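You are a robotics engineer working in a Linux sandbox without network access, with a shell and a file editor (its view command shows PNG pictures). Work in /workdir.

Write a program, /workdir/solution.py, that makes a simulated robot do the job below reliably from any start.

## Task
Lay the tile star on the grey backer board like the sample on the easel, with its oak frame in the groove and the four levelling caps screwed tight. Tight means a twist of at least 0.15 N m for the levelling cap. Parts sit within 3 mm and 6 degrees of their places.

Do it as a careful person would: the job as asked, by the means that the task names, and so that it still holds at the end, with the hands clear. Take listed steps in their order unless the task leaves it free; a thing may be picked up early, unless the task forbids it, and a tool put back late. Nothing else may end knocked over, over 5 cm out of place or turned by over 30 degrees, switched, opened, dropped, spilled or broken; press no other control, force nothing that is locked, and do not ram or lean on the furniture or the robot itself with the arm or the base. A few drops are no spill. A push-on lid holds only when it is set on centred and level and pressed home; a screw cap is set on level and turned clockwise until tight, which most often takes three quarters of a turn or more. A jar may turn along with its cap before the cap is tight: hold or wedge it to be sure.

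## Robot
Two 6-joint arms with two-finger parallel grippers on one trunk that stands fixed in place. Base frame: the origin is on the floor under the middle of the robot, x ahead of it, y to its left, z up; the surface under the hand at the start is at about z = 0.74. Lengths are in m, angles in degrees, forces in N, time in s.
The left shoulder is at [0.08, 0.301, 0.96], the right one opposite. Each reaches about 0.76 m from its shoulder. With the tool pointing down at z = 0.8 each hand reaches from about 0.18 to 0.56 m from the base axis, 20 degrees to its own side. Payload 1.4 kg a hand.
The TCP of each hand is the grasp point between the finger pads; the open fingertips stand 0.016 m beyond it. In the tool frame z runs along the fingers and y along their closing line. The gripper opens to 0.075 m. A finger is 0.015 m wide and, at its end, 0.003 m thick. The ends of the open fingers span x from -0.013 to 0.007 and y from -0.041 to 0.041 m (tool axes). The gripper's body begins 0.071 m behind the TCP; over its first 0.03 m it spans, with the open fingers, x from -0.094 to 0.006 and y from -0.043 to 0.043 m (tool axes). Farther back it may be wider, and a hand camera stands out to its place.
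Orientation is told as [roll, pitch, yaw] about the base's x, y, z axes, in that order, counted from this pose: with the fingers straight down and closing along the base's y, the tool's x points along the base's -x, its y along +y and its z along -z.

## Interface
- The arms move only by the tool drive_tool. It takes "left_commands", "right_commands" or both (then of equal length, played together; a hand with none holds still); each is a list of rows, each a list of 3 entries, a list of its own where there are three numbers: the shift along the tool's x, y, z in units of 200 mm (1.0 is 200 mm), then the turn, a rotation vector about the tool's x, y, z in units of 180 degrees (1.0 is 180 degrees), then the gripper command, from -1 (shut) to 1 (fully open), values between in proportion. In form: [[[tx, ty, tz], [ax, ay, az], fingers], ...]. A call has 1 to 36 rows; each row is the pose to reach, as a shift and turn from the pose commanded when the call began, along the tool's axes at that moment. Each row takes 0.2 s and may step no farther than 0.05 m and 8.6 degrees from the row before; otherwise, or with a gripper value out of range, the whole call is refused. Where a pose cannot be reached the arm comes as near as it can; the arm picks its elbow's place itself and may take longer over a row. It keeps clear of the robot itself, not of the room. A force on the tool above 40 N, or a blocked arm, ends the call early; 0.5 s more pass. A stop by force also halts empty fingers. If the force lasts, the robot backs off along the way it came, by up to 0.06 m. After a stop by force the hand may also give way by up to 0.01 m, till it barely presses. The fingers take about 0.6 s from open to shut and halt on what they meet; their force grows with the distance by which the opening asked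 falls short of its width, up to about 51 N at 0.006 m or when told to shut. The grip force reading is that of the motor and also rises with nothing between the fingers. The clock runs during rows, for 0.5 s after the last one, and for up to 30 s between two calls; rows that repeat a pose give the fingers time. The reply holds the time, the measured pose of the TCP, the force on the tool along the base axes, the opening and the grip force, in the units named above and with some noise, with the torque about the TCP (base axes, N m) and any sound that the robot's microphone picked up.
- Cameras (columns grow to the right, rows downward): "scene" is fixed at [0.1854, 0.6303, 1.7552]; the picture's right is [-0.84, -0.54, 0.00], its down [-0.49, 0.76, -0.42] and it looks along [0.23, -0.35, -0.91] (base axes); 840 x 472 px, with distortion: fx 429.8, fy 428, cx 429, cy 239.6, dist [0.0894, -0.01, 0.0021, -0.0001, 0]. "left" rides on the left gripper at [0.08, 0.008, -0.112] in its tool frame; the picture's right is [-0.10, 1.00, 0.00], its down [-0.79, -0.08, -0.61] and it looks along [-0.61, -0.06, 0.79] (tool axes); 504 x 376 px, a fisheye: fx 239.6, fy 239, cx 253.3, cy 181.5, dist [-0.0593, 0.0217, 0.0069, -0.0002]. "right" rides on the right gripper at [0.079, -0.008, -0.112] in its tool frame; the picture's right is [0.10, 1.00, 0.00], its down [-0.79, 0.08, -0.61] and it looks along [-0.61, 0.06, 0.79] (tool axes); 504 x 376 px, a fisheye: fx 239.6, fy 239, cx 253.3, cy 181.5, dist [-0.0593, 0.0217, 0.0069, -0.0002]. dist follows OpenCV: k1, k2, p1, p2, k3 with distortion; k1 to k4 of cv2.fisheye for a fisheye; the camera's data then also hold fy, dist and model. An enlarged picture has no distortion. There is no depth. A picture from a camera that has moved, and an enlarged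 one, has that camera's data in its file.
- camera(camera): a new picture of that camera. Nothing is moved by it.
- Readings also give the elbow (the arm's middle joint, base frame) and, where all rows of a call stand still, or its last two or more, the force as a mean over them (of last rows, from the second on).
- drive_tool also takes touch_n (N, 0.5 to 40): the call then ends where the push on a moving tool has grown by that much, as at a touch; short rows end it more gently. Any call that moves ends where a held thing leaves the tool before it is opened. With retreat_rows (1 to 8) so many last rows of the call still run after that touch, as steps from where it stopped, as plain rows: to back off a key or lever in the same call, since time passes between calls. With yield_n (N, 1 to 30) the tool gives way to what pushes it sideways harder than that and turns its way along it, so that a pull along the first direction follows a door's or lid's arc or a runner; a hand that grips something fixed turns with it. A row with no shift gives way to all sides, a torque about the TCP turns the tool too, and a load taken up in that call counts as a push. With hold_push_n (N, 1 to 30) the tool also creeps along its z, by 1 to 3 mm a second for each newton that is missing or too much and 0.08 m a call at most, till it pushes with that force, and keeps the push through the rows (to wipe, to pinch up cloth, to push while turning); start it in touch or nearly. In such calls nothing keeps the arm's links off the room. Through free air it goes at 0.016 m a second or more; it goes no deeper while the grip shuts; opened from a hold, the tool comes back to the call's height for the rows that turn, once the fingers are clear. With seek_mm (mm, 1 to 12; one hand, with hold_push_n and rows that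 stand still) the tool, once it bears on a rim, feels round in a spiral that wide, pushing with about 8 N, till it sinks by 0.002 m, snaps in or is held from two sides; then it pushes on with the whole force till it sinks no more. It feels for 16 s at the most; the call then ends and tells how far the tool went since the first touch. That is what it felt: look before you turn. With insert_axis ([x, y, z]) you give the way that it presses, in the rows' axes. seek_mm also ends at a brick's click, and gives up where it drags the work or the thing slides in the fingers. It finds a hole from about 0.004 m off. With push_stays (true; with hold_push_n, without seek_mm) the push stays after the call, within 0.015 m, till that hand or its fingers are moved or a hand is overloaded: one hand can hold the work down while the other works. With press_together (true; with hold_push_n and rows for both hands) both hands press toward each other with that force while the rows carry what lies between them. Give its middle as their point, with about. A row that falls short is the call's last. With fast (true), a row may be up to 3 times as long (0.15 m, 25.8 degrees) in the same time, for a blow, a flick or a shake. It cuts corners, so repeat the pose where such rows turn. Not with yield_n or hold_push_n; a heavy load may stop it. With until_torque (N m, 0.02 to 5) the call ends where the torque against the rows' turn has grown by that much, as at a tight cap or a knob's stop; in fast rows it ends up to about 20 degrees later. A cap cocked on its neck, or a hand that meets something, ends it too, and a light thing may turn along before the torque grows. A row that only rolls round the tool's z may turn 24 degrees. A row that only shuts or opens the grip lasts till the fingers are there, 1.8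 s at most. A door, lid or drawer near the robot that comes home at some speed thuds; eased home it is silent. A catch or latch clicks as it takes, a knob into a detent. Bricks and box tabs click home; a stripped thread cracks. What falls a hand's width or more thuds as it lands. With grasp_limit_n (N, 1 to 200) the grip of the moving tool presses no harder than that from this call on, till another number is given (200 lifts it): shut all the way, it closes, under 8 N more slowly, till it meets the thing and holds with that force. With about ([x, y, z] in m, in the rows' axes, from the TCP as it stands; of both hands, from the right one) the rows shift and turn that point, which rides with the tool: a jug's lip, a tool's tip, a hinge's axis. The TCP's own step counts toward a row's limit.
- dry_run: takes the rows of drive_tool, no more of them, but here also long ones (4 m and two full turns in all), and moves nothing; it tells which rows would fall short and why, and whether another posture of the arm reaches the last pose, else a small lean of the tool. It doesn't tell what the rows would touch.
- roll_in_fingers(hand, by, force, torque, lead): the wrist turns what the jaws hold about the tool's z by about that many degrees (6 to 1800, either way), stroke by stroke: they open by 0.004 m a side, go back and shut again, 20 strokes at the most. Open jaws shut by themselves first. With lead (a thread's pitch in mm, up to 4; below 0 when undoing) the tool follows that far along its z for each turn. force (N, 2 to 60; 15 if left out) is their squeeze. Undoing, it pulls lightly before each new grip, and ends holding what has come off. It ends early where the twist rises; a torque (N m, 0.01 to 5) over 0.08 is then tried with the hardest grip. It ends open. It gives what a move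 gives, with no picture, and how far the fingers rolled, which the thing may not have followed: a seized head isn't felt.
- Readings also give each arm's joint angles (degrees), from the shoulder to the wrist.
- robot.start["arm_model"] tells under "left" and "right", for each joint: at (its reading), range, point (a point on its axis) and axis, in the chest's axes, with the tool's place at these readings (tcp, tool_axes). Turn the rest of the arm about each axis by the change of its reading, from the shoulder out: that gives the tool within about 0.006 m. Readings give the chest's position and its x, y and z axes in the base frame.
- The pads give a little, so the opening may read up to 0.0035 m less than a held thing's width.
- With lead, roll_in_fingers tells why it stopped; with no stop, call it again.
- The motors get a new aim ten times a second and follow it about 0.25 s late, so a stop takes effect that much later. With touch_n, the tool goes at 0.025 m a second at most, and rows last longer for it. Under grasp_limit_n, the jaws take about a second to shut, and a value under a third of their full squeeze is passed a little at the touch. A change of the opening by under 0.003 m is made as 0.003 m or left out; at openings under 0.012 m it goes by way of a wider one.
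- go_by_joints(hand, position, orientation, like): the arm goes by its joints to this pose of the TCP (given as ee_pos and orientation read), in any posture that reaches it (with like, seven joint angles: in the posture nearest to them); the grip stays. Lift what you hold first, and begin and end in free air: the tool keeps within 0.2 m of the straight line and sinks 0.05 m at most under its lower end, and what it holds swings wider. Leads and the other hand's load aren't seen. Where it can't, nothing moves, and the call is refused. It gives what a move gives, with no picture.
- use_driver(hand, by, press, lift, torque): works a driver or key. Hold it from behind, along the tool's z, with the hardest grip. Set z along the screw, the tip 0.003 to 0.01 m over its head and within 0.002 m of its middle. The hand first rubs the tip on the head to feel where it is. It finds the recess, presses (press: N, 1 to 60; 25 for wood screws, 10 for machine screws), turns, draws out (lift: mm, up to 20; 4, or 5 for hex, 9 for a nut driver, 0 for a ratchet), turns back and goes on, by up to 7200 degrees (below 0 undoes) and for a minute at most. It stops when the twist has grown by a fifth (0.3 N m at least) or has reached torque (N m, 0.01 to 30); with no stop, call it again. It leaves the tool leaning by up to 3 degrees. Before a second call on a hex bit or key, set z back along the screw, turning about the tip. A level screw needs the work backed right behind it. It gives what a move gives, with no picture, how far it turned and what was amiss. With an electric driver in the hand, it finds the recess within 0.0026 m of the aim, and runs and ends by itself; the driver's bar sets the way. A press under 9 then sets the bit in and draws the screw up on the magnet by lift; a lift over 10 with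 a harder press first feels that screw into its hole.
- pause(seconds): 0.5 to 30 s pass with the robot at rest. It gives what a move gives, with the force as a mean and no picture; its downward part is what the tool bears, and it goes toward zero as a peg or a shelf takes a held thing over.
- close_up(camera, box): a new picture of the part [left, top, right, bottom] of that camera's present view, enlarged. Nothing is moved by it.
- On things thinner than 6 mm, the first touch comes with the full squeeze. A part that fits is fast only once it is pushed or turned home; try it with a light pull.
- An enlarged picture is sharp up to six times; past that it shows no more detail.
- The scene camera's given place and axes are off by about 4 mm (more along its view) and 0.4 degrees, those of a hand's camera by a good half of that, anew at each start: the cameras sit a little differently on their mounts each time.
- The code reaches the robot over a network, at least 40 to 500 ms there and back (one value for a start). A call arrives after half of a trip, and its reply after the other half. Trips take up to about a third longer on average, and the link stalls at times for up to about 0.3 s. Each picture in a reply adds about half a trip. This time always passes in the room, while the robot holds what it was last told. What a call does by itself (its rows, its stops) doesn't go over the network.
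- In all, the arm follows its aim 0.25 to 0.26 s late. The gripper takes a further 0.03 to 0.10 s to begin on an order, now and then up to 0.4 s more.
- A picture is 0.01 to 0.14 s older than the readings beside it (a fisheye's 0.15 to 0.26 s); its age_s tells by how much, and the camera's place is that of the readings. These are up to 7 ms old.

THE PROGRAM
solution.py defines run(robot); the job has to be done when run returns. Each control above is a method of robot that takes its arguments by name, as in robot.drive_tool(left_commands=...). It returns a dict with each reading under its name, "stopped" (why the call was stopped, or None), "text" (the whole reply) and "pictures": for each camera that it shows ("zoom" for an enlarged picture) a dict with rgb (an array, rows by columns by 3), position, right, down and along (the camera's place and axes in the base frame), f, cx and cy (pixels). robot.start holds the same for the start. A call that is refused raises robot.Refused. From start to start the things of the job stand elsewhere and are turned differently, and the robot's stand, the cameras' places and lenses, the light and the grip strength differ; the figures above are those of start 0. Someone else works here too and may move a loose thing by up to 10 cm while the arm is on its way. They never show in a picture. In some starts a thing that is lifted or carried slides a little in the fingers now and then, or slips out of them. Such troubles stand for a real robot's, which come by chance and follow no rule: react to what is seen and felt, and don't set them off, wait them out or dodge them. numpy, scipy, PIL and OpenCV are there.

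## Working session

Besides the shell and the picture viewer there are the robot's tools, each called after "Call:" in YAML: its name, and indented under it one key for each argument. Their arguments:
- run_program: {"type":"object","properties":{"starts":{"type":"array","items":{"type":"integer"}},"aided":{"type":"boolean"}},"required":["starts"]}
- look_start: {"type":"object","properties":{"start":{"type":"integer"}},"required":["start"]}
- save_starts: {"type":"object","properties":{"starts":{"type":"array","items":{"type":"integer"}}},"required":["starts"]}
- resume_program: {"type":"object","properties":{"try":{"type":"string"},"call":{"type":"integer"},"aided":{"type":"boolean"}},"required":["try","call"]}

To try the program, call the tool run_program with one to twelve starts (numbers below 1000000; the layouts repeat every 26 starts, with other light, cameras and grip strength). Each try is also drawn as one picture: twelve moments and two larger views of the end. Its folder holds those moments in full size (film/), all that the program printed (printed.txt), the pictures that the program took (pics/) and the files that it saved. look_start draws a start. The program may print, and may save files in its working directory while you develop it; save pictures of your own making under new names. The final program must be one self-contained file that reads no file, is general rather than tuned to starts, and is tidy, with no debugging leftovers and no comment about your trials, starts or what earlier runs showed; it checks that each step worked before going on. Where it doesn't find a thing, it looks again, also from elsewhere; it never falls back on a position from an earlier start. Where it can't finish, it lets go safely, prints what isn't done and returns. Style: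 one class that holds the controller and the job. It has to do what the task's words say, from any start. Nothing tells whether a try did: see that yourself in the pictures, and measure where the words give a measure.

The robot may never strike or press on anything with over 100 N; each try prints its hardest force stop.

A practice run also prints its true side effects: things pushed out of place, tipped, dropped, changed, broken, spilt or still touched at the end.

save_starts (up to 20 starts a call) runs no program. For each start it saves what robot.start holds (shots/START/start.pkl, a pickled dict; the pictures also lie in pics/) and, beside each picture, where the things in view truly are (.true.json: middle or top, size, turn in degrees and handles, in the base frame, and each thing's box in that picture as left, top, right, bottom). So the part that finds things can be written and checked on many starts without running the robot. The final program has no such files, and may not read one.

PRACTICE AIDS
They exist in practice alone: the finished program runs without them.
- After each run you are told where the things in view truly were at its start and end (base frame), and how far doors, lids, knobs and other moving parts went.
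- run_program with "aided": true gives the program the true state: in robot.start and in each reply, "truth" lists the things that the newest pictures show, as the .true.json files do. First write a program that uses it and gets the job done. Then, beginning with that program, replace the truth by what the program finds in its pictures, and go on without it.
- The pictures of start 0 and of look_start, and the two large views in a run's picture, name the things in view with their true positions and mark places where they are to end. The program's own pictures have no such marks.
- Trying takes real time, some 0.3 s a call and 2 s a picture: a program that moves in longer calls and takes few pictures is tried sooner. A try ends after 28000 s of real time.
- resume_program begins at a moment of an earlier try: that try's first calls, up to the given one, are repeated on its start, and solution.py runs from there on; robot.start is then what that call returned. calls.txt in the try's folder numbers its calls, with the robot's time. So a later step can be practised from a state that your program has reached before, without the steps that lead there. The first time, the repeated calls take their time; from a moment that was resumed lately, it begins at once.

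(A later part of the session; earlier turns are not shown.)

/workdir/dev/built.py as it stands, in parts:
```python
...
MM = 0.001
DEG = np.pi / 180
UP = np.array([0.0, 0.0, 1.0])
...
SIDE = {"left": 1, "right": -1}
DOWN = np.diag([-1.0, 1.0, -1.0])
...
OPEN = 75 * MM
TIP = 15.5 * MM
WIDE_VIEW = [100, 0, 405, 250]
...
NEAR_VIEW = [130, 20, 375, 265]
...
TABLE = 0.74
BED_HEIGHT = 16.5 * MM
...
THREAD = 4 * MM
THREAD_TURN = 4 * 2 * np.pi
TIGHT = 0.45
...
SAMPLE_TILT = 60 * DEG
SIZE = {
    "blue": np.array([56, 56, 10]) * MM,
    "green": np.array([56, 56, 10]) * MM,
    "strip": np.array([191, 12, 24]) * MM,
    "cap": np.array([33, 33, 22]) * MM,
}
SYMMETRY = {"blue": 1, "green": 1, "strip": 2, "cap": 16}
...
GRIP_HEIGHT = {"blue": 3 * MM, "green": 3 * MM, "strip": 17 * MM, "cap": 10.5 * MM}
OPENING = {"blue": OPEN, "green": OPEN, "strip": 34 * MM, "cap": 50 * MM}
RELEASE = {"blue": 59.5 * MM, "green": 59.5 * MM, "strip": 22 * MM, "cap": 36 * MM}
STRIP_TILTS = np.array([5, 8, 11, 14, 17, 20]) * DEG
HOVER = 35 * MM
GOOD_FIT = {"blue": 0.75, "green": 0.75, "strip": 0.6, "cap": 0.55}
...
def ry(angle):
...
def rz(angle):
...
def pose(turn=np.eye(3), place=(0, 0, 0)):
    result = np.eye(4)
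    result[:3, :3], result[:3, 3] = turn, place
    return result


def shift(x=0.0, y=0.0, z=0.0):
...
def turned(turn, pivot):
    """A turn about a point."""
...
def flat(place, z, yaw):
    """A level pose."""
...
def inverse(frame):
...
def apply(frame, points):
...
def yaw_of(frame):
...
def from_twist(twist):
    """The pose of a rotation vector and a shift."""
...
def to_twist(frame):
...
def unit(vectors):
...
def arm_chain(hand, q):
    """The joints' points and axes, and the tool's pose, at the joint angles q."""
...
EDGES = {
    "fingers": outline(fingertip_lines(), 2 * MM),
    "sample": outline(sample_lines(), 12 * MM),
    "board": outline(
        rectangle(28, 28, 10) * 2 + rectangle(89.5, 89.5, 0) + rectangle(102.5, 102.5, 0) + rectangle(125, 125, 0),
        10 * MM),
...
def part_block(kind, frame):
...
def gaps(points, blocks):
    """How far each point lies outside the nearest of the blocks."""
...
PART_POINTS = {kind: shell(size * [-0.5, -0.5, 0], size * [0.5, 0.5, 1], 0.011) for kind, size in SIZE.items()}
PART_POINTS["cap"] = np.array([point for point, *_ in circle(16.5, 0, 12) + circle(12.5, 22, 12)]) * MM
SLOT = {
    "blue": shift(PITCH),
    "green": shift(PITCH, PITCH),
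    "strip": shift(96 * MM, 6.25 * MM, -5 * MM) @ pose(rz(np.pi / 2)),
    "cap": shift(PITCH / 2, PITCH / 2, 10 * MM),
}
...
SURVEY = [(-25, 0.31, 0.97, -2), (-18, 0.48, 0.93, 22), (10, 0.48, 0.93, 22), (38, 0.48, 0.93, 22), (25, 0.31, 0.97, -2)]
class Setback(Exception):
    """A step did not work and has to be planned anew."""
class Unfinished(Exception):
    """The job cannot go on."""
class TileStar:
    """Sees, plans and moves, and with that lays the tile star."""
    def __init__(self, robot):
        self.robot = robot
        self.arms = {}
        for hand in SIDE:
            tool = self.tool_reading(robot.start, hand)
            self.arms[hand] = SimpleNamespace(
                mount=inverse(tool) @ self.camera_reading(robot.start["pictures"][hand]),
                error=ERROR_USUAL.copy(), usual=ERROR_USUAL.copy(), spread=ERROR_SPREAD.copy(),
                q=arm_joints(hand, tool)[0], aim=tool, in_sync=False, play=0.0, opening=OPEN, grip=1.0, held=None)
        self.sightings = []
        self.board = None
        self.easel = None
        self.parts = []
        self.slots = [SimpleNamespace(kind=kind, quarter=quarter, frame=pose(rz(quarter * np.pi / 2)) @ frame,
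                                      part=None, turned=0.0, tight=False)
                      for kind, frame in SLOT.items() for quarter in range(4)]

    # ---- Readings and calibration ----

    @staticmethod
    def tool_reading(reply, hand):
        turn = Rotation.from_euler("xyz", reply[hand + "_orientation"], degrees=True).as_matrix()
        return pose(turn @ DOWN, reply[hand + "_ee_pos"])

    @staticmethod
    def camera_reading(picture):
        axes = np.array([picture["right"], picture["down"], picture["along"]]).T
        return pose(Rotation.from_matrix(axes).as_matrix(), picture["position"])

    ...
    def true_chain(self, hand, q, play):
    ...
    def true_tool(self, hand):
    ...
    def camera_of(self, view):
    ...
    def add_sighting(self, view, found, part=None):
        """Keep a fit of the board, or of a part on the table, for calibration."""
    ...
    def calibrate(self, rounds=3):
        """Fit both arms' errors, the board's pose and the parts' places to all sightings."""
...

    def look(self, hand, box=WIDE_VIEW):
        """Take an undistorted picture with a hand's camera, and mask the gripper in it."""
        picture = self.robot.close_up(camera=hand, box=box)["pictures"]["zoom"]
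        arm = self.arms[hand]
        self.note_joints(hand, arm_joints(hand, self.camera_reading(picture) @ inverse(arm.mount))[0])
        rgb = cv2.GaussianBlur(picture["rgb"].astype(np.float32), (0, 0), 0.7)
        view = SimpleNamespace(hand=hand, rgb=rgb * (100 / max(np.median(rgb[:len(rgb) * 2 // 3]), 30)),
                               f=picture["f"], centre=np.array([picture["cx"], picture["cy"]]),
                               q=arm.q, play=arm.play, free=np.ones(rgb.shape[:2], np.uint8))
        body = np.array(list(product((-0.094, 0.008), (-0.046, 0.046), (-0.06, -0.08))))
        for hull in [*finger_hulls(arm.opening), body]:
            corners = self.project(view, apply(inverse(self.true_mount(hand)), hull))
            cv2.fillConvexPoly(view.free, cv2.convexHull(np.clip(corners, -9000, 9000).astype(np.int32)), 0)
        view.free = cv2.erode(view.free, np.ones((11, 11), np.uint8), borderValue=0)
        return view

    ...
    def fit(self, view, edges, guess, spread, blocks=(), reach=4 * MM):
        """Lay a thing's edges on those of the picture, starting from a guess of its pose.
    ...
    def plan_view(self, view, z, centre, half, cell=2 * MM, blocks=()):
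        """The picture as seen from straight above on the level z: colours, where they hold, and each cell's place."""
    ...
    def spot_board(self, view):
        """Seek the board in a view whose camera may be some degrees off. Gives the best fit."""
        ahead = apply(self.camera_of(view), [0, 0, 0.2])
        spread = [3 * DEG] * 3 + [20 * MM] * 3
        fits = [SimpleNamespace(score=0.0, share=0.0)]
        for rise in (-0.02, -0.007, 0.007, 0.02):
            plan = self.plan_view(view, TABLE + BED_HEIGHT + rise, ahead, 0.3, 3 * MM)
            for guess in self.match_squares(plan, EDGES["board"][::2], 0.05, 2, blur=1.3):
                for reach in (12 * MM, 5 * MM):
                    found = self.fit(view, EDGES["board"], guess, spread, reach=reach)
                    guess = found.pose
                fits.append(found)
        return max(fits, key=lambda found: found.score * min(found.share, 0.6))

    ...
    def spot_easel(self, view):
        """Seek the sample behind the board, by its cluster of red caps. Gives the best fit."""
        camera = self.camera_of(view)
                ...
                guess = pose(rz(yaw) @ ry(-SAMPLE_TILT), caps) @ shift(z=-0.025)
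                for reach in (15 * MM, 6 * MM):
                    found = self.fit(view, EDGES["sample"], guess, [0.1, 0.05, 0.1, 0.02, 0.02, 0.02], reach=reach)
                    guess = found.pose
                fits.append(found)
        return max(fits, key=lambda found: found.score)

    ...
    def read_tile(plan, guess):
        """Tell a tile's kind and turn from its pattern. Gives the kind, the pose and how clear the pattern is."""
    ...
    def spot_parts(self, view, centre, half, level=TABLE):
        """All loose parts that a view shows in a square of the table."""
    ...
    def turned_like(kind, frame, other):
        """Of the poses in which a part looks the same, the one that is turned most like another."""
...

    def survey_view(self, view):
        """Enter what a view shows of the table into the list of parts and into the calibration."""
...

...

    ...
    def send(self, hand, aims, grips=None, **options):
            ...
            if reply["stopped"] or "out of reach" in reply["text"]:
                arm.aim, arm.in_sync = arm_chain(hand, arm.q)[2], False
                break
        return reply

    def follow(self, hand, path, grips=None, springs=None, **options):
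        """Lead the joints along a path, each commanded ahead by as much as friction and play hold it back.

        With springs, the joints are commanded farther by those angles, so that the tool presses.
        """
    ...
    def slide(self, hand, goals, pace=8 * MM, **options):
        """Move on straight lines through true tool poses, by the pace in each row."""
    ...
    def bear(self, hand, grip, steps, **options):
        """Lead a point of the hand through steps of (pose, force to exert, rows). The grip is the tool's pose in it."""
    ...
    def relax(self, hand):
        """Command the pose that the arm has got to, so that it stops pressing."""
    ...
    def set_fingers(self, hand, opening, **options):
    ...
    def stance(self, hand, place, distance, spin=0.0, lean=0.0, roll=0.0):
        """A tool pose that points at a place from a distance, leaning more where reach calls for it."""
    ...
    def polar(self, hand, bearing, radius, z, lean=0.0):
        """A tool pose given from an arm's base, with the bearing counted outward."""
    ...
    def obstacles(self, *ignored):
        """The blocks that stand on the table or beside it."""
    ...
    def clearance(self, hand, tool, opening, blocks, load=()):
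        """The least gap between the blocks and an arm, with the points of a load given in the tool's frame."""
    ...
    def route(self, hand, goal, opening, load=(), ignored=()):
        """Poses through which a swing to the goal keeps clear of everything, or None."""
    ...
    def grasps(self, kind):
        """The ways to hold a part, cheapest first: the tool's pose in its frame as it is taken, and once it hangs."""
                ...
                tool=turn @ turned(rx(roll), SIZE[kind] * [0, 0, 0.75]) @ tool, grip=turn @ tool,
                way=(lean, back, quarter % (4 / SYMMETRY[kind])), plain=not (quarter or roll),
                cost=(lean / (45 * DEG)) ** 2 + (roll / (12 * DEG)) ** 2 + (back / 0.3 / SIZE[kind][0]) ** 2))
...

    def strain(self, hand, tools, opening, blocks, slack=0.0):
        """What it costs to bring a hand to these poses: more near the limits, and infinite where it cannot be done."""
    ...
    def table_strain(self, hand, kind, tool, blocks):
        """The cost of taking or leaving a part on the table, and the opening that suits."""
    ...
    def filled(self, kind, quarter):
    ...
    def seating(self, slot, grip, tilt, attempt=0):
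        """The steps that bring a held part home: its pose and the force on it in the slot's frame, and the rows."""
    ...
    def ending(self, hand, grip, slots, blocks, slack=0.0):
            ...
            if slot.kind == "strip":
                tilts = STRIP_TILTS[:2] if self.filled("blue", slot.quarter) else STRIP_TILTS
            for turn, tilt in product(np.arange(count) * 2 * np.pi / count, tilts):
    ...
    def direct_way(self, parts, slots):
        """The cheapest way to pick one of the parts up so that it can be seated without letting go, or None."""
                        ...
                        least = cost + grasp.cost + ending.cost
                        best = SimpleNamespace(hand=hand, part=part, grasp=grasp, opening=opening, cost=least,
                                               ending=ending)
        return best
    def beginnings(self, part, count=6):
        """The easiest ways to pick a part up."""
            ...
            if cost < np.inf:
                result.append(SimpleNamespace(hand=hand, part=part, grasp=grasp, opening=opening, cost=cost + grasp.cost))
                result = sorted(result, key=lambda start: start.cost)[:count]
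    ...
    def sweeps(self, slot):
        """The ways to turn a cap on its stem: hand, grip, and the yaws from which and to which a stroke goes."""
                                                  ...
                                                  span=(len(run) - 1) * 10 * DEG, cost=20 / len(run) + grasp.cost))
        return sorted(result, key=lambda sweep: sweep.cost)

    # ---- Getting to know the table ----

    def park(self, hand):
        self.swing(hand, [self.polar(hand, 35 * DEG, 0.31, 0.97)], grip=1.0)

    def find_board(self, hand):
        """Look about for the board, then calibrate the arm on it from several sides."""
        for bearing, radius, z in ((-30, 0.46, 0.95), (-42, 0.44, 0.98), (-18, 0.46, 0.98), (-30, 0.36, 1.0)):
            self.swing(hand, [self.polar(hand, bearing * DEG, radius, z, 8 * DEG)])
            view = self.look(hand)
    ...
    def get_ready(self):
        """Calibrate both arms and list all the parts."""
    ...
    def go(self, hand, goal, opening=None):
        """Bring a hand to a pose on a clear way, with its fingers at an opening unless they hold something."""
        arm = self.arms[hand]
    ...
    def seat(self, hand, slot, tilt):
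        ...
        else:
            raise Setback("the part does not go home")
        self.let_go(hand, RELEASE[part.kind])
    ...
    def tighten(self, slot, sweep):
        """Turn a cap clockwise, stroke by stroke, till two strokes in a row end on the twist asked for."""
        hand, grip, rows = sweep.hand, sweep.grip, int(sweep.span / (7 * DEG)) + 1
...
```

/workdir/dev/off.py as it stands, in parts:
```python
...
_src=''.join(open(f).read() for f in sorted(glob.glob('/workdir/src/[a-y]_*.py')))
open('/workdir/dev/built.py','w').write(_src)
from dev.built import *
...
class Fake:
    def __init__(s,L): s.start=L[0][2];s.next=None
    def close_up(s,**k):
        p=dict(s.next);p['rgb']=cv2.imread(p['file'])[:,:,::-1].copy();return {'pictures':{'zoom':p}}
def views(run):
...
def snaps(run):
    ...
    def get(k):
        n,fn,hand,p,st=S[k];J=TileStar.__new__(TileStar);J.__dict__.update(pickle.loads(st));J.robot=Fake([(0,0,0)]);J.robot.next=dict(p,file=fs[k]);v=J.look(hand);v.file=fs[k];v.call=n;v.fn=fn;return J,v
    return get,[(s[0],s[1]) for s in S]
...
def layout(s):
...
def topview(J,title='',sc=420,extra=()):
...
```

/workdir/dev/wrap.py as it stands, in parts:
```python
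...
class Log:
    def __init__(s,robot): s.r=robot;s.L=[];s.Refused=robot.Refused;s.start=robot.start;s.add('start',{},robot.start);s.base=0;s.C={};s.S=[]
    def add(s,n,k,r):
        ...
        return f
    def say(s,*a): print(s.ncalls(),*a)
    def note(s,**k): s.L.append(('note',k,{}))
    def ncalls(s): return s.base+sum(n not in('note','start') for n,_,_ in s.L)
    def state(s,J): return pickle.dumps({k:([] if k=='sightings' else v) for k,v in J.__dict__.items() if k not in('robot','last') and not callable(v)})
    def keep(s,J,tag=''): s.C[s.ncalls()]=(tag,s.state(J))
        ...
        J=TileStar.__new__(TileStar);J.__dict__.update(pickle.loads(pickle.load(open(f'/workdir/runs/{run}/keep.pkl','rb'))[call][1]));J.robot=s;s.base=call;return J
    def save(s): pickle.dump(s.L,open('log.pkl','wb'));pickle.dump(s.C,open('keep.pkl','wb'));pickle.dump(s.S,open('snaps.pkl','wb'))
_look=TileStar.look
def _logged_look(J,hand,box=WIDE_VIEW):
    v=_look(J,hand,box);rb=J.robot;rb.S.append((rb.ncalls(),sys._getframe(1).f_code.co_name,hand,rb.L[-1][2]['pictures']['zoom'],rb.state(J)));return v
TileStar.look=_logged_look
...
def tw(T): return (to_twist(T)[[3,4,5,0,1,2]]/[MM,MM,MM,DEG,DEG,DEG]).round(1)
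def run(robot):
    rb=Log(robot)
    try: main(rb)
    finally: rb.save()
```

View /workdir/v/a.png

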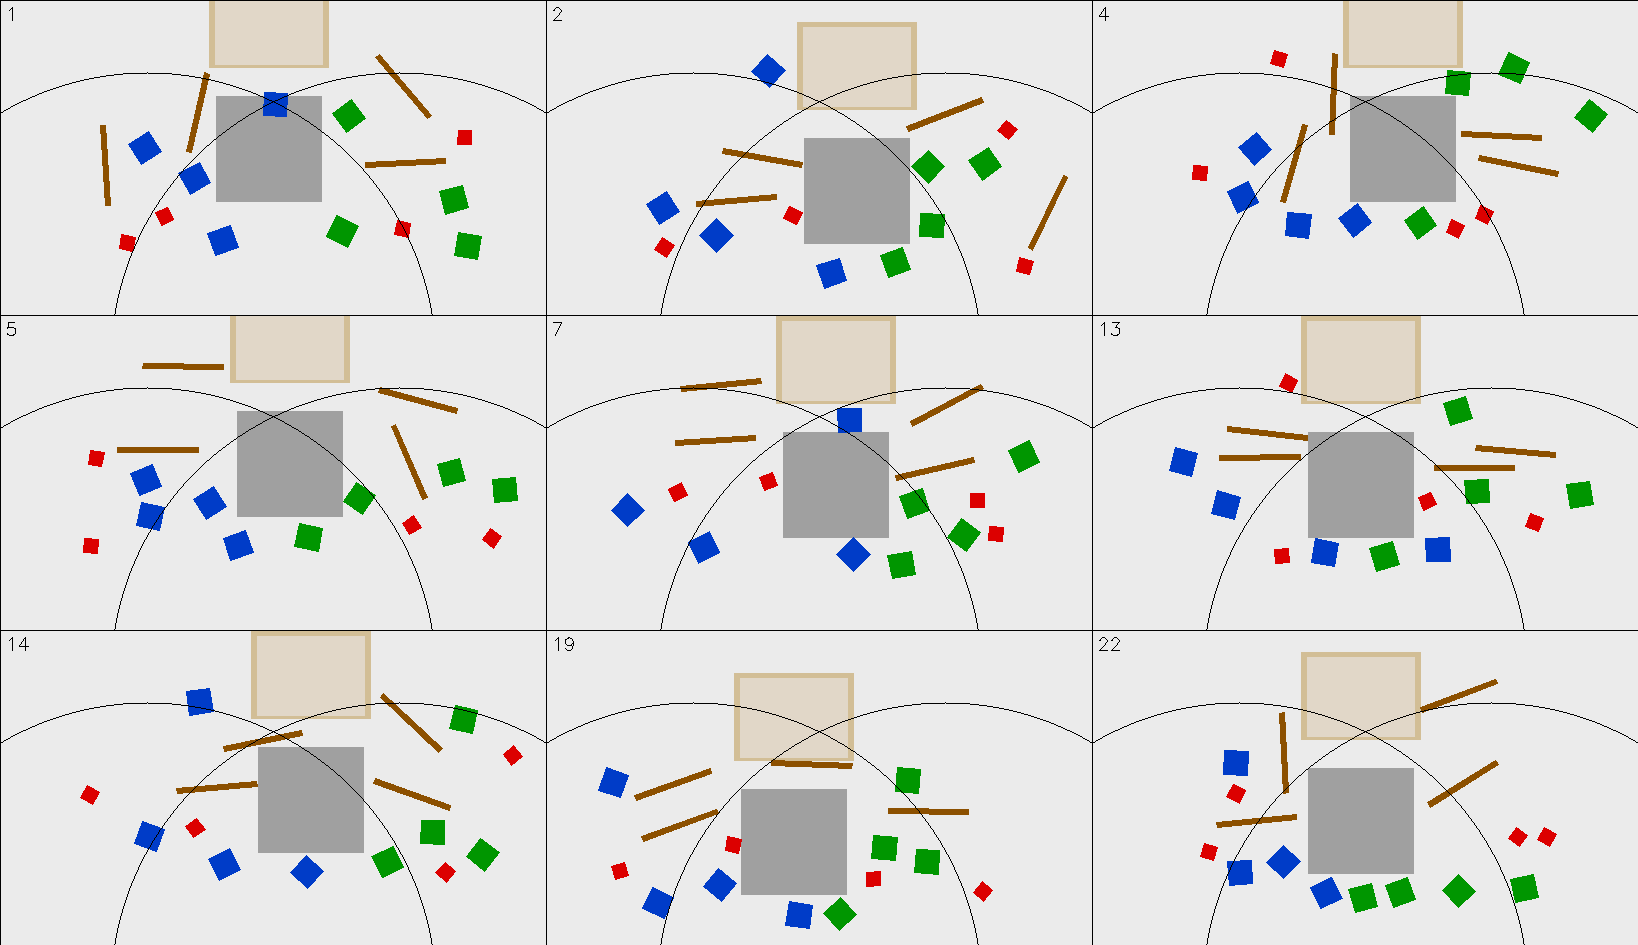

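```bash
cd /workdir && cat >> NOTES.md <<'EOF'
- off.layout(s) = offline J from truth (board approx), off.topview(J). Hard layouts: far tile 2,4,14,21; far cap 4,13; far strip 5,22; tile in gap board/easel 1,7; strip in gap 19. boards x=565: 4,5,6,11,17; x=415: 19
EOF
python3 - <<'EOF'
p='src/e_plan.py';s=open(p).read()
s+='''
    def facing(self, hand, kind, frame, grip):
        """Of the grips that are alike on a part at this pose, the one that points most nearly away from the arm."""
        step = 2 * np.pi / SYMMETRY[kind]
        off = yaw_of(frame @ grip @ pose(DOWN)) - self.bearing(hand, frame[:3, 3])
        return pose(rz(-step * round(off / step))) @ grip

    def room_for(self, kind, frame, blocks):
        """The gap between a part at this pose and the blocks; below zero where it leaves the known tabletop."""
        points = apply(frame, FOOTPRINT[kind])
        local = apply(inverse(self.board), points)[:, :2]
        inside = np.all((local >= self.extent[0]) & (local <= self.extent[1]))
        return gaps(points, blocks).min() if inside else -1.0

    def spots(self, part, shunned=None):
        """Free poses on the table for a part, with their costs: roomy and handy ones first."""
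        blocks, result = self.obstacles(part), []
        yaws = np.arange(0, 360 / SYMMETRY[part.kind], 30) * DEG
        for x, y in product(*(np.arange(low, high, 0.025) for low, high in self.extent.T)):
            place = apply(self.board, (x, y, 3 * MM - BED_HEIGHT))
            reach = np.hypot(place[0] - 0.06, abs(place[1]) - 0.3)
            if not 0.22 < reach < 0.6 or gaps(place[None], blocks)[0] < 0.03:
                continue
            cost = ((reach - 0.4) / 0.15) ** 2 + np.linalg.norm(place - part.pose[:3, 3]) / 0.4
            if shunned is not None:
                cost += 20 * np.exp(-np.linalg.norm(place - shunned) / 0.1) + 20 * np.exp(-np.hypot(x, y) / 0.1)
            for yaw in yaws:
                room = self.room_for(part.kind, flat(place, TABLE, yaw), blocks)
                if room > 0.012:
                    result.append((cost + 3 * np.exp(-room / 0.02), flat(place, TABLE, yaw)))
        return sorted(result, key=lambda spot: spot[0])

    def staging(self, part, holds, endings=(), shunned=None):
        """Where to set a part down from one of the holds, so that it can be taken again for one of the endings."""
        blocks, options = self.obstacles(part), []

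        def easiest(ways, frame):
            grips = [self.facing(way.hand, part.kind, frame, way.grip) for way in ways]
            costs = [self.table_strain(way.hand, part.kind, frame @ grip, blocks)[0] + way.cost
                     for way, grip in zip(ways, grips)]
            return min(zip(costs, ways, grips), key=lambda option: option[0], default=(0.0,))

        for cost, frame in self.spots(part, shunned):
            cost += easiest(endings, frame)[0]
            if cost < np.inf:
                more, hold, grip = easiest(holds, frame)
                if more < np.inf:
                    options.append(SimpleNamespace(hold=hold, frame=frame, grip=grip, cost=cost + more))
            if len(options) == 40:
                break
        return min(options, key=lambda option: option.cost, default=None)

    def endings(self, slots, count=4):
        """For each hand, the easiest ways to seat a part in one of the slots, however it is taken."""
        blocks, result = self.obstacles(), []
        for hand in SIDE:
            best = []
            for grasp in self.grasps(slots[0].kind):
                if grasp.plain and (len(best) < count or grasp.cost < best[-1].cost):
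                    ending = self.ending(hand, grasp.grip, slots, blocks)
                    if ending:
                        ending.cost += grasp.cost
                        best = sorted(best + [ending], key=lambda option: option.cost)[:count]
            result += best
        return result

    def slides(self, part):
        """Ways for a part to slide to where it is freer and nearer: cost, the point to press on, and its poses.

        A strip is drawn almost lengthwise, so that it stays standing.
        """
        top, blocks, result = UP * SIZE[part.kind][2], self.obstacles(part), []
        if part.kind == "strip":
            moves = [(top + [end * 0.08, 0, 0], end * rz(angle)[:, 0], angle / 6)
                     for end, angle in product((1, -1), np.array([0, 8, -8, 16, -16]) * DEG)]
        else:
            ways = [rz(yaw_of(self.board) - yaw_of(part.pose) + angle)[:, 0] for angle in np.arange(0, 360, 15) * DEG]
            moves = [(top + way * 0.28 * (SIZE[part.kind][0] - 0.015), way, 0.0) for way in ways]
        least = min(gaps(apply(part.pose, FOOTPRINT[part.kind]), blocks).min() - 2 * MM, 5 * MM)
        for point, way, turn in moves:
            poses = [part.pose]
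            for count in range(1, 11):
                poses = poses + [poses[-1] @ shift(*way * 0.02) @ turned(rz(turn), point)]
                room = self.room_for(part.kind, poses[-1], blocks)
                if room < least:
                    break
                x, y, _ = apply(poses[-1], point)
                beyond = max(np.hypot(x - 0.06, abs(y) - 0.3) - 0.59, 0)
                if count > 1:
                    result.append((beyond / 0.02 + max(0.035 - room, 0) / 0.008 + count / 8, point, poses))
        return sorted(result, key=lambda slide: slide[0])

    def dragging(self, part):
        """How to draw a part that cannot be picked up under the shut fingertips, or None."""
        blocks = self.obstacles(part)
        corners = np.array(list(product((-5 * MM, 6.1 * MM), (-2.9 * MM, 2.9 * MM), (TIP,))))
        stances = list(product(SIDE, np.array([0, 20, 35, 45, 52, 58]) * DEG, np.array([0, 90, -90]) * DEG,
                               np.array([0, 25, -25]) * DEG))
        options = []
        for cost, point, poses in self.slides(part):
            if options and cost > min(option.cost for option in options) - 1:
                break
            place = apply(part.pose, point)
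            for hand, lean, spin, yaw in stances:
                turn = rz(self.bearing(hand, place) + yaw) @ ry(-lean) @ rz(spin) @ DOWN
                tips = corners @ turn.T
                grip = inverse(part.pose) @ pose(turn, place - tips[tips[:, 2] < tips[:, 2].min() + 0.1 * MM].mean(0))
                tools = [shift(z=0.02) @ each @ grip for each in (poses[0], poses[-1])] + [each @ grip for each in poses[::-2]]
                total = cost + (lean / (60 * DEG)) ** 2 + self.strain(hand, [poses[0] @ grip] + tools, 0.0, blocks)
                if total < np.inf:
                    options.append(SimpleNamespace(hand=hand, part=part, grip=grip, point=point, poses=poses, cost=total))
        return min(options, key=lambda option: option.cost, default=None)
'''
s=s.replace("plain=not (quarter or roll),","plain=not roll and quarter < 4 / SYMMETRY[kind],")
s=s.replace("best = SimpleNamespace(hand=hand, part=part, grasp=grasp, opening=opening, cost=least,\n                                               ending=ending)","best = SimpleNamespace(hand=hand, part=part, tool=grasp.tool, grip=grasp.grip, opening=opening)")
s=s.replace("result.append(SimpleNamespace(hand=hand, part=part, grasp=grasp, opening=opening, cost=cost + grasp.cost))","result.append(SimpleNamespace(hand=hand, part=part, tool=grasp.tool, grip=grasp.grip, opening=opening,\n                                              cost=cost + grasp.cost))")
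s=s.replace("""STRIP_TILTS[:2] if self.filled("blue", slot.quarter) else STRIP_TILTS""","""STRIP_TILTS if slot.early and not self.filled("blue", slot.quarter) else STRIP_TILTS[:2]""")
open(p,'w').write(s)

p='src/b_shapes.py';s=open(p).read()
s=s.replace("part=None, turned=0.0, tight=False)","part=None, early=False, turned=0.0, tight=False)")
s=s.replace("SLOT = {","FOOTPRINT = {kind: points[points[:, 2] == 0] for kind, points in PART_POINTS.items()}\nSLOT = {")
s=s.replace("play=0.0, opening=OPEN, grip=1.0, held=None)","play=0.0,\n                opening=OPEN, grip=1.0, held=None, parked=False)")
s=s.replace("        self.parts = []\n","        self.parts = []\n        self.extent = None\n        self.doubts = []\n        self.inspected = False\n")
open(p,'w').write(s)

p='src/c_see.py';s=open(p).read()
s=s.replace("def look(self, hand, box=WIDE_VIEW):","def look(self, hand, box=WIDE_VIEW, margin=11):")
s=s.replace("""            cv2.fillConvexPoly(view.free, cv2.convexHull(np.clip(corners, -9000, 9000).astype(np.int32)), 0)
        view.free = cv2.erode(view.free, np.ones((11, 11), np.uint8), borderValue=0)""","""            cv2.fillConvexPoly(view.free, cv2.convexHull(np.clip(corners, -9000, 9000).astype(np.int32)), 0)
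        view.free = cv2.erode(view.free, np.ones((margin, margin), np.uint8), borderValue=0)""")
s=s.replace("""    @staticmethod
    def edge_peaks""","""    def refine(self, view, edges, guess, spread, blocks=(), reaches=(4 * MM, 1.5 * MM)):
        \"\"\"Fit again and again, seeking the edges ever nearer.\"\"\"
        for reach in reaches:
            found = self.fit(view, edges, guess, spread, blocks, reach)
            guess = found.pose
        return found

    @staticmethod
    def edge_peaks""")
s=s.replace("""                for reach in (12 * MM, 5 * MM):
                    found = self.fit(view, EDGES["board"], guess, spread, reach=reach)
                    guess = found.pose
                fits.append(found)
""","""                fits.append(self.refine(view, EDGES["board"], guess, spread, reaches=(12 * MM, 5 * MM)))
""")
s=s.replace("""                for reach in (15 * MM, 6 * MM):
                    found = self.fit(view, EDGES["sample"], guess, [0.1, 0.05, 0.1, 0.02, 0.02, 0.02], reach=reach)
                    guess = found.pose
                fits.append(found)
""","""                fits.append(self.refine(view, EDGES["sample"], guess, [0.1, 0.05, 0.1, 0.02, 0.02, 0.02],
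                                        reaches=(15 * MM, 6 * MM)))
""")
a=s.index("    def survey_view")
s=s[:a]+'''    def loose(self, kind=None):
        return [part for part in self.parts if not part.placed and kind in (None, part.kind)]

    def list_parts(self, view):
        """Pair each part that a view shows on the table with its entry in the list, which is made where it is new."""
        pairs = []
        for found in self.spot_parts(view, apply(self.true_chain(view.hand, view.q, view.play)[2], [0, 0, 0.24]), 0.32):
            def apart(part):
                offset = (inverse(part.pose) @ found.pose)[:2, 3]
                return np.linalg.norm(offset * [0.4 if part.kind == "strip" else 1, 1])

            part = min(self.loose(found.kind), key=apart, default=None)
            if part is None or apart(part) > 0.028:
                part = SimpleNamespace(kind=found.kind, number=len(self.parts), quality=0.0, placed=False,
                                       pose=flat(found.pose[:2, 3], TABLE, yaw_of(found.pose)))
                self.parts.append(part)
            part.quality += found.quality
            pairs.append((part, found))
        return pairs

    def survey_view(self, view):
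        """Enter what a view shows of the table into the list of parts and into the calibration."""
        board = self.fit(view, EDGES["board"], self.board, [1 * DEG] * 3 + [5 * MM] * 3, reach=6 * MM)
        if board.score > 0.75 and board.share > 0.5:
            self.add_sighting(view, board)
        for part, found in self.list_parts(view):
            turn = pose(rz(self.turned_like(part.kind, found.pose, part.pose)))
            spread = np.kron(np.eye(2), turn[:3, :3])
            found.pose, found.information = found.pose @ turn, spread.T @ found.information @ spread
            if part.kind == "cap":
                found.information[2], found.information[:, 2] = 0, 0
            self.add_sighting(view, found, part)
        self.calibrate()

    def sight_blocks(self, hand, *ignored):
        """What may hide an edge from a hand's camera."""
        held = self.arms[hand].held
        blocks = self.obstacles(held and held.part, *ignored)
        return blocks + [part_block(held.part.kind, self.true_tool(hand) @ held.pose)] if held else blocks

    def refit(self, view, part, guess=None):
        """Fit a level part that stands about where it is listed."""
        found = self.refine(view, EDGES[part.kind], part.pose if guess is None else guess,
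                            [0.3 * DEG, 0.3 * DEG, 3 * DEG, 4 * MM, 4 * MM, 0.7 * MM], self.sight_blocks(view.hand, part))
        found.pose = flat(found.pose[:2, 3], found.pose[2, 3], yaw_of(found.pose))
        found.good = found.score > GOOD_FIT[part.kind]
        return found

    def pattern_differs(self, view, kind, frame):
        """Whether a view clearly shows a tile of another kind or turn than this one."""
        if kind not in ("blue", "green"):
            return False
        top = frame @ shift(z=SIZE[kind][2])
        clear, seen_kind, seen = self.read_tile(self.plan_view(view, top[2, 3], top[:2, 3], 0.05, 1 * MM), top)
        return clear > 1.5 and (seen_kind != kind or (inverse(top) @ seen)[0, 0] < 0.5)

    def take_stock(self, view):
        """Bring the list of loose parts up to date with a view."""
        pairs = self.list_parts(view)
        for part, found in pairs:
            part.pose = flat(found.pose[:2, 3], TABLE, yaw_of(found.pose))
        for part in self.loose():
            near = np.linalg.norm(self.camera_of(view)[:3, 3] - part.pose[:3, 3]) < 0.4
            if near and not any(part is other for other, _ in pairs):
                found = self.refit(view, part)
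                if found.share > 0.7 and found.score < GOOD_FIT[part.kind] - 0.15:
                    self.forget(part)

    def forget(self, part):
        self.parts = [other for other in self.parts if other is not part]

    def fit_held(self, view):
        """Measure how the held part sits in the fingers: as it was taken, unless it has clearly slid."""
        held = self.arms[view.hand].held
        kind, tool = held.part.kind, self.true_tool(view.hand)
        closing = np.abs(held.taken[1, :3])
        firm = np.array([0.5 * DEG, 0.3 * DEG, 0.5 * DEG, 2 * MM, 1 * MM, 0.7 * MM]) if kind == "strip" \\
            else np.r_[[1 * DEG] * 3, (1.5 - 0.5 * closing) * MM]
        found = stayed = self.fit(view, EDGES[kind], tool @ held.taken, firm, reach=2.5 * MM)
        for drop, swing in product((0, 5 * MM), (0, 8 * DEG, -8 * DEG)):
            guess = shift(z=-drop) @ tool @ turned(ry(swing), np.array([0, 0, 0.01])) @ held.taken
            slid = self.refine(view, EDGES[kind], guess, np.r_[(1 + 4 * closing) * DEG, (4 - 3 * closing) * MM])
            if slid.score > max(found.score, stayed.score + 0.1) and slid.share > 0.7 * stayed.share:
                found = slid
        self.robot.say('held', round(stayed.score, 2), round(found.score, 2), tw(inverse(tool @ held.taken) @ found.pose))
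        if found.score > GOOD_FIT[kind] - 0.1:
            held.pose = inverse(tool) @ found.pose
            held.taken = held.taken if found is stayed else held.pose
        return found.score > GOOD_FIT[kind] - 0.1

    def fit_board(self, view):
        """The board's pose as this view shows it."""
        found = self.refine(view, EDGES["board"], self.board, [0.2 * DEG] * 3 + [1.5 * MM] * 3,
                            self.sight_blocks(view.hand), (3 * MM, 1.5 * MM))
        return found.pose if found.score > 0.6 else self.board
'''
open(p,'w').write(s)

p='src/d_move.py';s=open(p).read()
s=s.replace('''                arm.aim, arm.in_sync = arm_chain(hand, arm.q)[2], False
                break
        return reply''','''                arm.aim, arm.in_sync = arm_chain(hand, arm.q)[2], False
                break
        if arm.held and arm.opening < 4 * MM:
            self.forget(arm.held.part)
            self.doubts.append((self.true_tool(hand) @ arm.held.pose)[:3, 3])
            arm.held = None
            raise Setback("a part slipped out of the fingers")
        return reply''')
open(p,'w').write(s)

p='src/f_start.py';s=open(p).read()
s=s.replace('''    def park(self, hand):
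        self.swing(hand, [self.polar(hand, 35 * DEG, 0.31, 0.97)], grip=1.0)
''','''    def park(self, hand):
        goal = self.polar(hand, 35 * DEG, 0.31, 0.97)
        way = self.extent is not None and self.route(hand, goal, self.arms[hand].opening)
        self.swing(hand, way or [goal])
        self.arms[hand].parked = True
''')
s=s.replace("""self.swing(hand, [self.polar(hand, bearing * DEG, radius, z, 8 * DEG)])""","""self.swing(hand, [self.polar(hand, bearing * DEG, radius, z, 8 * DEG)], grip=1.0)""")
s+='''        points = np.concatenate([apply(inverse(self.board) @ part.pose, FOOTPRINT[part.kind]) for part in self.parts]
                                + [[(-0.125, -0.125, 0), (0.125, 0.125, 0)]])[:, :2]
        self.extent = np.array([points.min(0) - 8 * MM, points.max(0) + 8 * MM])

    def view_of(self, place, distance=0.16, spin=0.0):
        """Look at a place from above, with the arm that is nearer to it."""
        for hand in sorted(SIDE, key=lambda hand: -place[1] * SIDE[hand]):
            for lean in np.array([0, 20, 35]) * DEG:
                tool = self.stance(hand, place, distance, spin, lean)
                if tool is not None and self.clearance(hand, tool, OPEN, self.obstacles()) > 0.015:
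                    self.go(hand, tool, OPEN)
                    return self.look(hand)
        raise Setback("a place cannot be looked at")

    def search(self, kind, distance):
        """Look over the whole table till a loose part of a kind turns up."""
        for hand, (bearing, radius, z, lean) in product(SIDE, SURVEY):
            if not self.loose(kind):
                self.go(hand, self.polar(hand, bearing * DEG, radius, z, lean * DEG) @ shift(z=-distance), OPEN)
                self.take_stock(self.look(hand))
'''
open(p,'w').write(s)
EOF
cat > src/g_hold.py <<'EOF'

    # ---- Handling parts ----

    def go(self, hand, goal, opening=None):
        """Bring a hand to a pose on a clear way, with its fingers at an opening unless they hold something."""
        for other, arm in self.arms.items():
            if other != hand and not arm.parked:
                self.park(other)
        arm = self.arms[hand]
        held = arm.held
        load = apply(held.pose, PART_POINTS[held.part.kind]) if held else ()
        way = self.route(hand, goal, arm.opening if held else max(opening, arm.opening), load, [held and held.part])
        if way is None:
            raise Setback("there is no clear way")
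        arm.parked = False
        self.swing(hand, way, None if held else 2 * opening / OPEN - 1)
        if np.linalg.norm((self.true_tool(hand) - goal)[:3, 3]) > 0.012:
            raise Setback("the hand did not get there")

    def lift(self, hand, height=HOVER):
        tool = self.true_tool(hand)
        self.slide(hand, [shift(z=rise) @ tool for rise in (0.012, height)], pace=5 * MM)

    def look_at(self, hand, kind):
        return self.look(hand, WIDE_VIEW if kind == "strip" else NEAR_VIEW, margin=7)

    def find_again(self, hand, part):
        """The pose of a part just below the hand. Where it is not there, its surroundings are put in doubt."""
        view = self.look_at(hand, part.kind)
        found = self.refit(view, part)
        self.robot.say('seen', round(found.score, 2), round(found.share, 2), tw(inverse(part.pose) @ found.pose))
        if not found.good or self.pattern_differs(view, part.kind, found.pose):
            self.forget(part)
            self.doubts.append(part.pose[:3, 3])
            self.lift(hand, 0.025)
            raise Setback("a part is not where it was")
        part.pose = flat(found.pose[:2, 3], part.pose[2, 3], yaw_of(found.pose))
        return found.pose

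    def pick(self, start):
        """Take a part and lift it."""
        hand, part = start.hand, start.part
        arm = self.arms[hand]
        self.go(hand, shift(z=HOVER) @ part.pose @ start.tool, start.opening)
        seen = self.find_again(hand, part)
        self.slide(hand, [shift(z=SIZE[part.kind][2] - GRIP_HEIGHT[part.kind] + 5 * MM) @ seen @ start.tool], pace=6 * MM)
        self.slide(hand, [seen @ start.tool], pace=3 * MM)
        self.robot.say('down', ((self.true_tool(hand) - seen @ start.tool)[:3, 3] / MM).round(1))
        if (self.true_tool(hand) - seen @ start.tool)[2, 3] < 3 * MM:
            self.set_fingers(hand, 0.0)
        if abs(arm.opening - HELD_OPENING[part.kind]) > 2.5 * MM:
            self.set_fingers(hand, start.opening)
            self.lift(hand)
            self.doubts.append(part.pose[:3, 3])
            raise Setback("the fingers did not get hold")
        off = to_twist(inverse(self.true_tool(hand)) @ seen @ start.tool) * [0, 1, 0, 1, 0, 1]
        taken = from_twist(off) @ inverse(start.grip)
        arm.held = SimpleNamespace(part=part, pose=taken, taken=taken, plain=inverse(start.grip))
        self.slide(hand, [shift(z=0.012) @ seen @ start.tool, shift(z=HOVER) @ seen @ start.tool], pace=6 * MM)

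    def rename_grip(self, hand, grip):
        """Count the held part's frame so that the tool has about this pose in it, as far as its symmetry allows."""
        held = self.arms[hand].held
        step = 2 * np.pi / SYMMETRY[held.part.kind]
        turn = pose(rz(-step * round(yaw_of(grip @ held.pose) / step)))
        held.pose, held.taken, held.plain = held.pose @ turn, held.taken @ turn, held.plain @ turn

    def let_go(self, hand, opening):
        arm = self.arms[hand]
        frame, part = self.true_tool(hand) @ arm.held.pose, arm.held.part
        arm.held = None
        self.set_fingers(hand, opening)
        self.lift(hand)
        return part, frame

    def put_down(self, hand, spot):
        """Set the held part on a free spot of the table."""
        held = self.arms[hand].held
        self.rename_grip(hand, spot.grip)
        grip = inverse(held.pose)
        if self.table_strain(hand, held.part.kind, spot.frame @ grip, self.obstacles(held.part))[0] == np.inf:
            grip = spot.grip
        self.go(hand, shift(z=HOVER) @ spot.frame @ grip)
        self.bear(hand, grip, [(shift(z=0.008) @ spot.frame, 0 * UP, 5), (spot.frame, -1.5 * UP, 4),
                               (spot.frame, -1.0 * UP, 1)])
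        part, frame = self.let_go(hand, OPENING[held.part.kind] - 9 * MM)
        part.pose = flat(frame[:2, 3], TABLE, yaw_of(frame))
        self.find_again(hand, part)

    def put_aside(self, hand):
        held = self.arms[hand].held
        spot = self.staging(held.part, [SimpleNamespace(hand=hand, grip=inverse(held.plain), cost=0.0)])
        if spot is None:
            raise Unfinished("there is no room to set a part down")
        self.put_down(hand, spot)

    def drag(self, way):
        """Press the shut fingertips on a part and draw it along."""
        hand, part = way.hand, way.part
        self.go(hand, shift(z=0.02) @ part.pose @ way.grip, 0.0)
        before = part.pose
        found = self.refit(self.look_at(hand, part.kind), part)
        self.robot.say('drag', round(found.score, 2), round(found.share, 2), tw(inverse(part.pose) @ found.pose))
        if found.share > 0.4 and not found.good:
            self.doubts.append(before[:3, 3])
            raise Setback("a part is not where it was")
        start = found.pose if found.share > 0.4 else before
        poses = [start @ inverse(before) @ each @ shift(*way.point) for each in way.poses]
        steps = [(shift(z=0.006) @ poses[0], 0 * UP, 4), (poses[0], -3 * UP, 4)]
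        steps += [(second, unit((second - first)[:3, 3]) - 3 * UP, 3) for first, second in zip(poses, poses[1:])]
        self.bear(hand, shift(*-way.point) @ way.grip, steps + [(poses[-1], -2 * UP, 2)])
        frame = self.true_tool(hand) @ inverse(way.grip)
        part.pose = flat(frame[:2, 3], TABLE, yaw_of(frame))
        self.doubts.append(part.pose[:3, 3])
        self.lift(hand, 0.025)

    def seat(self, hand, slots):
        """Bring the held part home in the easiest of the slots, and let go."""
        held = self.arms[hand].held
        part = held.part
        ending = self.ending(hand, inverse(held.plain), slots, self.obstacles(part))
        if ending is None:
            raise Setback("the part cannot be seated as it is held")
        slot = ending.slot
        self.robot.say('SEAT', part.kind, slot.quarter, hand, round(np.arccos(-ending.grip[2, 2]) / DEG), round(ending.tilt / DEG), round(ending.cost, 1))
        self.rename_grip(hand, ending.grip)
        self.go(hand, self.board @ slot.frame @ self.seating(slot, ending.grip, ending.tilt)[0][0] @ inverse(held.pose))
        for attempt in range(10 if part.kind == "cap" else 5):
            view = self.look_at(hand, part.kind)
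            if not self.fit_held(view):
                raise Setback("the part sits awry in the fingers")
            frame, grip = self.fit_board(view) @ slot.frame, inverse(held.pose)
            if not self.ending(hand, grip, [slot], self.obstacles(part), slack=4 * MM):
                raise Setback("the part has slid too far in the fingers")
            steps = [(frame @ step, frame[:3, :3] @ force, rows)
                     for step, force, rows in self.seating(slot, grip, ending.tilt, attempt)]
            self.slide(hand, [steps[0][0] @ grip], pace=4 * MM)
            self.bear(hand, grip, steps[1:])
            miss = inverse(steps[-1][0]) @ self.true_tool(hand) @ held.pose
            self.robot.say('miss', tw(miss))
            if apply(miss, FOOTPRINT[part.kind])[:, 2].max() < 2.8 * MM and np.abs(miss[:2, 3]).max() < 6 * MM:
                break
            self.slide(hand, [shift(z=0.012) @ self.true_tool(hand), steps[0][0] @ grip], pace=5 * MM)
        else:
            raise Setback("the part does not go home")
        self.let_go(hand, RELEASE[part.kind])
        slot.part, part.placed, self.inspected = part, True, False
        part.pose = self.board @ slot.frame @ shift(z=THREAD * (part.kind == "cap"))
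        view = self.look_at(hand, part.kind)
        frame = self.fit_board(view) @ inverse(self.board) @ part.pose
        found = self.refit(view, part, frame)
        self.robot.say('END', round(found.score, 2), round(found.share, 2), tw(inverse(frame) @ found.pose))

    def tighten(self, slot):
        """Turn a cap clockwise, stroke by stroke, till two strokes in a row end on the twist asked for."""
        sweep = min(self.sweeps(slot), key=lambda option: option.cost, default=None)
        if sweep is None:
            raise Unfinished("a cap cannot be reached to turn it")
        hand, grip, rows = sweep.hand, sweep.grip, int(sweep.span / (7 * DEG)) + 1
        self.go(hand, self.board @ slot.frame @ pose(rz(sweep.first), 0.022 * UP) @ grip, RELEASE["cap"])
        frame = self.fit_board(self.look_at(hand, "cap")) @ slot.frame
        stops = 0
        while stops < 2 and slot.turned < 1.6 * THREAD_TURN:
            rise = (1 * MM + THREAD * max(1 - slot.turned / THREAD_TURN, 0)) * UP
            first, last = (frame @ pose(rz(yaw), rise) for yaw in (sweep.first, sweep.first - sweep.span))
            self.slide(hand, [first @ grip], pace=13 * MM if slot.turned else 4 * MM)
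            self.set_fingers(hand, 0.0)
            reply = self.bear(hand, grip, [(last, -1.0 * UP, rows)], until_torque=TIGHT)
            gone = sweep.span - to_twist(inverse(last @ grip) @ self.true_tool(hand))[:3] @ grip[2, :3]
            slot.turned += gone
            stops = stops * (gone < 25 * DEG) + 1 if reply["stopped"] else 0
            if stops: self.robot.say('stop', round(gone / DEG), round(slot.turned / DEG), self.arms[hand].opening)
            self.relax(hand)
            self.set_fingers(hand, RELEASE["cap"])
        self.lift(hand, 0.025)
        if stops < 2:
            raise Unfinished("a cap does not get tight")
        slot.tight, slot.part.pose = True, self.board @ slot.frame
EOF
cat > src/h_job.py <<'EOF'

    # ---- The job ----

    def open_slots(self):
        """The slots whose turn it is. A strip that has to be tilted in goes before the tiles, and far caps go first."""
        def rank(slot):
            far = (self.board @ slot.frame)[0, 3] > self.board[0, 3]
            return -1 if slot.early else 2 * list(SLOT).index(slot.kind) - (slot.kind == "cap" and far)

        slots = [slot for slot in self.slots if not slot.part]
        return [slot for slot in slots if rank(slot) == min(map(rank, slots))]

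    def clear_away(self, place, *spared):
        """Move the loose part that is most in the way of reaching a place."""
        def hindrance(part):
            base = np.array([0.06, 0.3 * np.sign(place[1]), place[2]])
            return gaps(place + unit(base - place) * np.array([[0], [0.05], [0.1]]), [part_block(part.kind, part.pose)]).min()

        for part in sorted(self.loose(), key=hindrance)[:5]:
            starts = not any(part is other for other in spared) and self.beginnings(part)
            spot = starts and self.staging(part, starts, shunned=place)
            if spot:
                self.robot.say('CLEAR', part.kind, part.pose[:2, 3], spot.frame[:2, 3])
                self.pick(spot.hold)
                return self.put_down(spot.hold.hand, spot)
        raise Unfinished("there is no way to get at a part or at its place")

    def fill(self, slots):
        """Seat a part in one of the slots, or else do what has to come before that."""
        kind = slots[0].kind
        for distance in (0.0, 0.04):
            self.search(kind, distance)
        parts = self.loose(kind)
        if not parts:
            raise Unfinished(f"a {NAME[kind]} was not found")
        start = self.direct_way(parts, slots)
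        if start:
            self.pick(start)
            return self.seat(start.hand, slots)
        endings = self.endings(slots)
        if not endings:
            return self.clear_away((self.board @ slots[0].frame)[:3, 3])
        for part in parts:
            starts = self.beginnings(part)
            spot = starts and self.staging(part, starts, endings)
            if spot:
                self.robot.say('STAGE', part.kind, part.pose[:2, 3], spot.frame[:2, 3], round(spot.cost, 1))
                self.pick(spot.hold)
                return self.put_down(spot.hold.hand, spot)
        for part in parts:
            way = self.dragging(part)
            if way:
                self.robot.say('DRAG', part.kind, part.pose[:2, 3], way.poses[-1][:2, 3], round(np.arccos(-(part.pose @ way.grip)[2, 2]) / DEG), round(way.cost, 1))
                return self.drag(way)
        return self.clear_away(parts[0].pose[:3, 3], parts[0])

    def inspect(self):
        """Look over the board from two sides."""
        self.inspected = True
        for spin in (25 * DEG, -45 * DEG):
            view = self.view_of(self.board[:3, 3], 0.13, spin)
            board, out = self.fit_board(view), []
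            for slot in self.slots:
                if slot.part:
                    found = self.refit(view, slot.part, board @ slot.frame)
                    out.append(f"{slot.kind[0]}{slot.quarter}:{found.score:.2f}/{np.abs(apply(inverse(board @ slot.frame) @ found.pose, FOOTPRINT[slot.kind]) - FOOTPRINT[slot.kind]).max() / MM if slot.kind != 'cap' else 0:.1f}")
            self.robot.say('INSPECT', *out)

    def step(self):
        """Do the next thing. Tells whether there was anything left to do."""
        slots = self.open_slots()
        holding = [hand for hand, arm in self.arms.items() if arm.held]
        slack = [slot for slot in self.slots if slot.kind == "cap" and slot.part and not slot.tight]
        capless = not any(self.filled("cap", quarter) for quarter in range(4))
        if holding:
            self.put_aside(holding[0])
        elif self.doubts:
            self.take_stock(self.view_of(np.r_[self.doubts.pop()[:2], TABLE]))
        elif slack:
            self.tighten(slack[0])
        elif not self.inspected and (not slots or slots[0].kind == "cap" and capless):
            self.inspect()
        elif slots:
            self.fill(slots)
        else:
            return False
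        return True

    def work(self):
        """Work step by step, and plan anew after each setback."""
        setbacks = 0
        for _ in range(150):
            try:
                self.robot.keep(self)
                if not self.step():
                    return
            except (Setback, self.robot.Refused) as setback:
                setbacks += 1
                print(f"Setback: {setback}")
                if setbacks > 25:
                    break
        raise Unfinished("too much went wrong")

    def choose_early_strips(self):
        for slot in self.slots:
            slot.early = slot.kind == "strip" and not self.endings([slot], 1, bare=True)

    def do_job(self):
        try:
            self.get_ready()
            self.choose_early_strips()
            self.work()
        except Unfinished as reason:
            print(f"Not finished: {reason}")
        for hand in SIDE:
            if not self.arms[hand].parked:
                self.park(hand)
EOF
cat > src/z_run.py <<'EOF'


def run(robot):
    TileStar(robot).do_job()
EOF
python3 - <<'EOF'
p='/workdir/src/e_plan.py';s=open(p).read()
s=s.replace('''    def endings(self, slots, count=4):
        """For each hand, the easiest ways to seat a part in one of the slots, however it is taken."""
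        blocks, result = self.obstacles(), []''','''    def endings(self, slots, count=4, bare=False):
        """For each hand, the easiest ways to seat a part in one of the slots; with bare, as if no parts lay about."""
        blocks, result = self.obstacles(*self.loose() * bare), []''')
s=s.replace("        return sorted(result, key=lambda sweep: sweep.cost)\n","        return result\n")
open(p,'w').write(s)
p='/workdir/src/a_head.py';s=open(p).read()
s=s.replace("RELEASE =","HELD_OPENING = {\"blue\": 55 * MM, \"green\": 55 * MM, \"strip\": 11 * MM, \"cap\": 24 * MM}\nRELEASE =")
s=s.replace("SIZE = {","NAME = {\"blue\": \"blue tile\", \"green\": \"green tile\", \"strip\": \"frame strip\", \"cap\": \"levelling cap\"}\nSIZE = {")
open(p,'w').write(s)
p='/workdir/dev/wrap.py';s=open(p).read()
s=s.replace("def _logged_look(J,hand,box=WIDE_VIEW):\n    v=_look(J,hand,box);rb=J.robot;rb.S.append((rb.ncalls(),sys._getframe(1).f_code.co_name,hand,rb.L[-1][2]['pictures']['zoom'],rb.state(J)));return v",
"def _logged_look(J,hand,box=WIDE_VIEW,margin=11):\n    v=_look(J,hand,box,margin);rb=J.robot;rb.S.append((rb.ncalls(),sys._getframe(1+(margin!=11)).f_code.co_name,hand,dict(rb.L[-1][2]['pictures']['zoom'],margin=margin),rb.state(J)));return v")
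s=s.replace("    def say(s,*a): print(s.ncalls(),*a)","    def say(s,*a): s.T.append(' '.join(map(str,(s.ncalls(),*a))))")
s=s.replace("s.C={};s.S=[]","s.C={};s.S=[];s.T=[]").replace("    def save(s): ","    def save(s): open('say.txt','w').write('\\n'.join(s.T)+'\\n');")
s=s.replace("def run(robot):\n    rb=Log(robot)\n","def run(robot):\n    global print\n    rb=Log(robot);print=lambda *a:(rb.say('!!',*a),sys.stdout.write(' '.join(map(str,(rb.ncalls(),*a)))+'\\n'))\n")
open(p,'w').write(s)
p='/workdir/dev/off.py';s=open(p).read()
s=s.replace("v=J.look(hand);v.file=fs[k]","v=J.look(hand,margin=p.get('margin',11));v.file=fs[k]")
s=s.replace("    def close_up(s,**k):\n","    def say(s,*a): s.said=a\n    def keep(s,*a): pass\n    Refused=KeyError\n    def close_up(s,**k):\n")
s=s.replace("open('/workdir/dev/built.py','w').write(_src)","open('/workdir/dev/built.py','w').write(_src+'\\ndef tw(T): return (to_twist(T)[[3,4,5,0,1,2]]/[MM,MM,MM,DEG,DEG,DEG]).round(1)\\n')")
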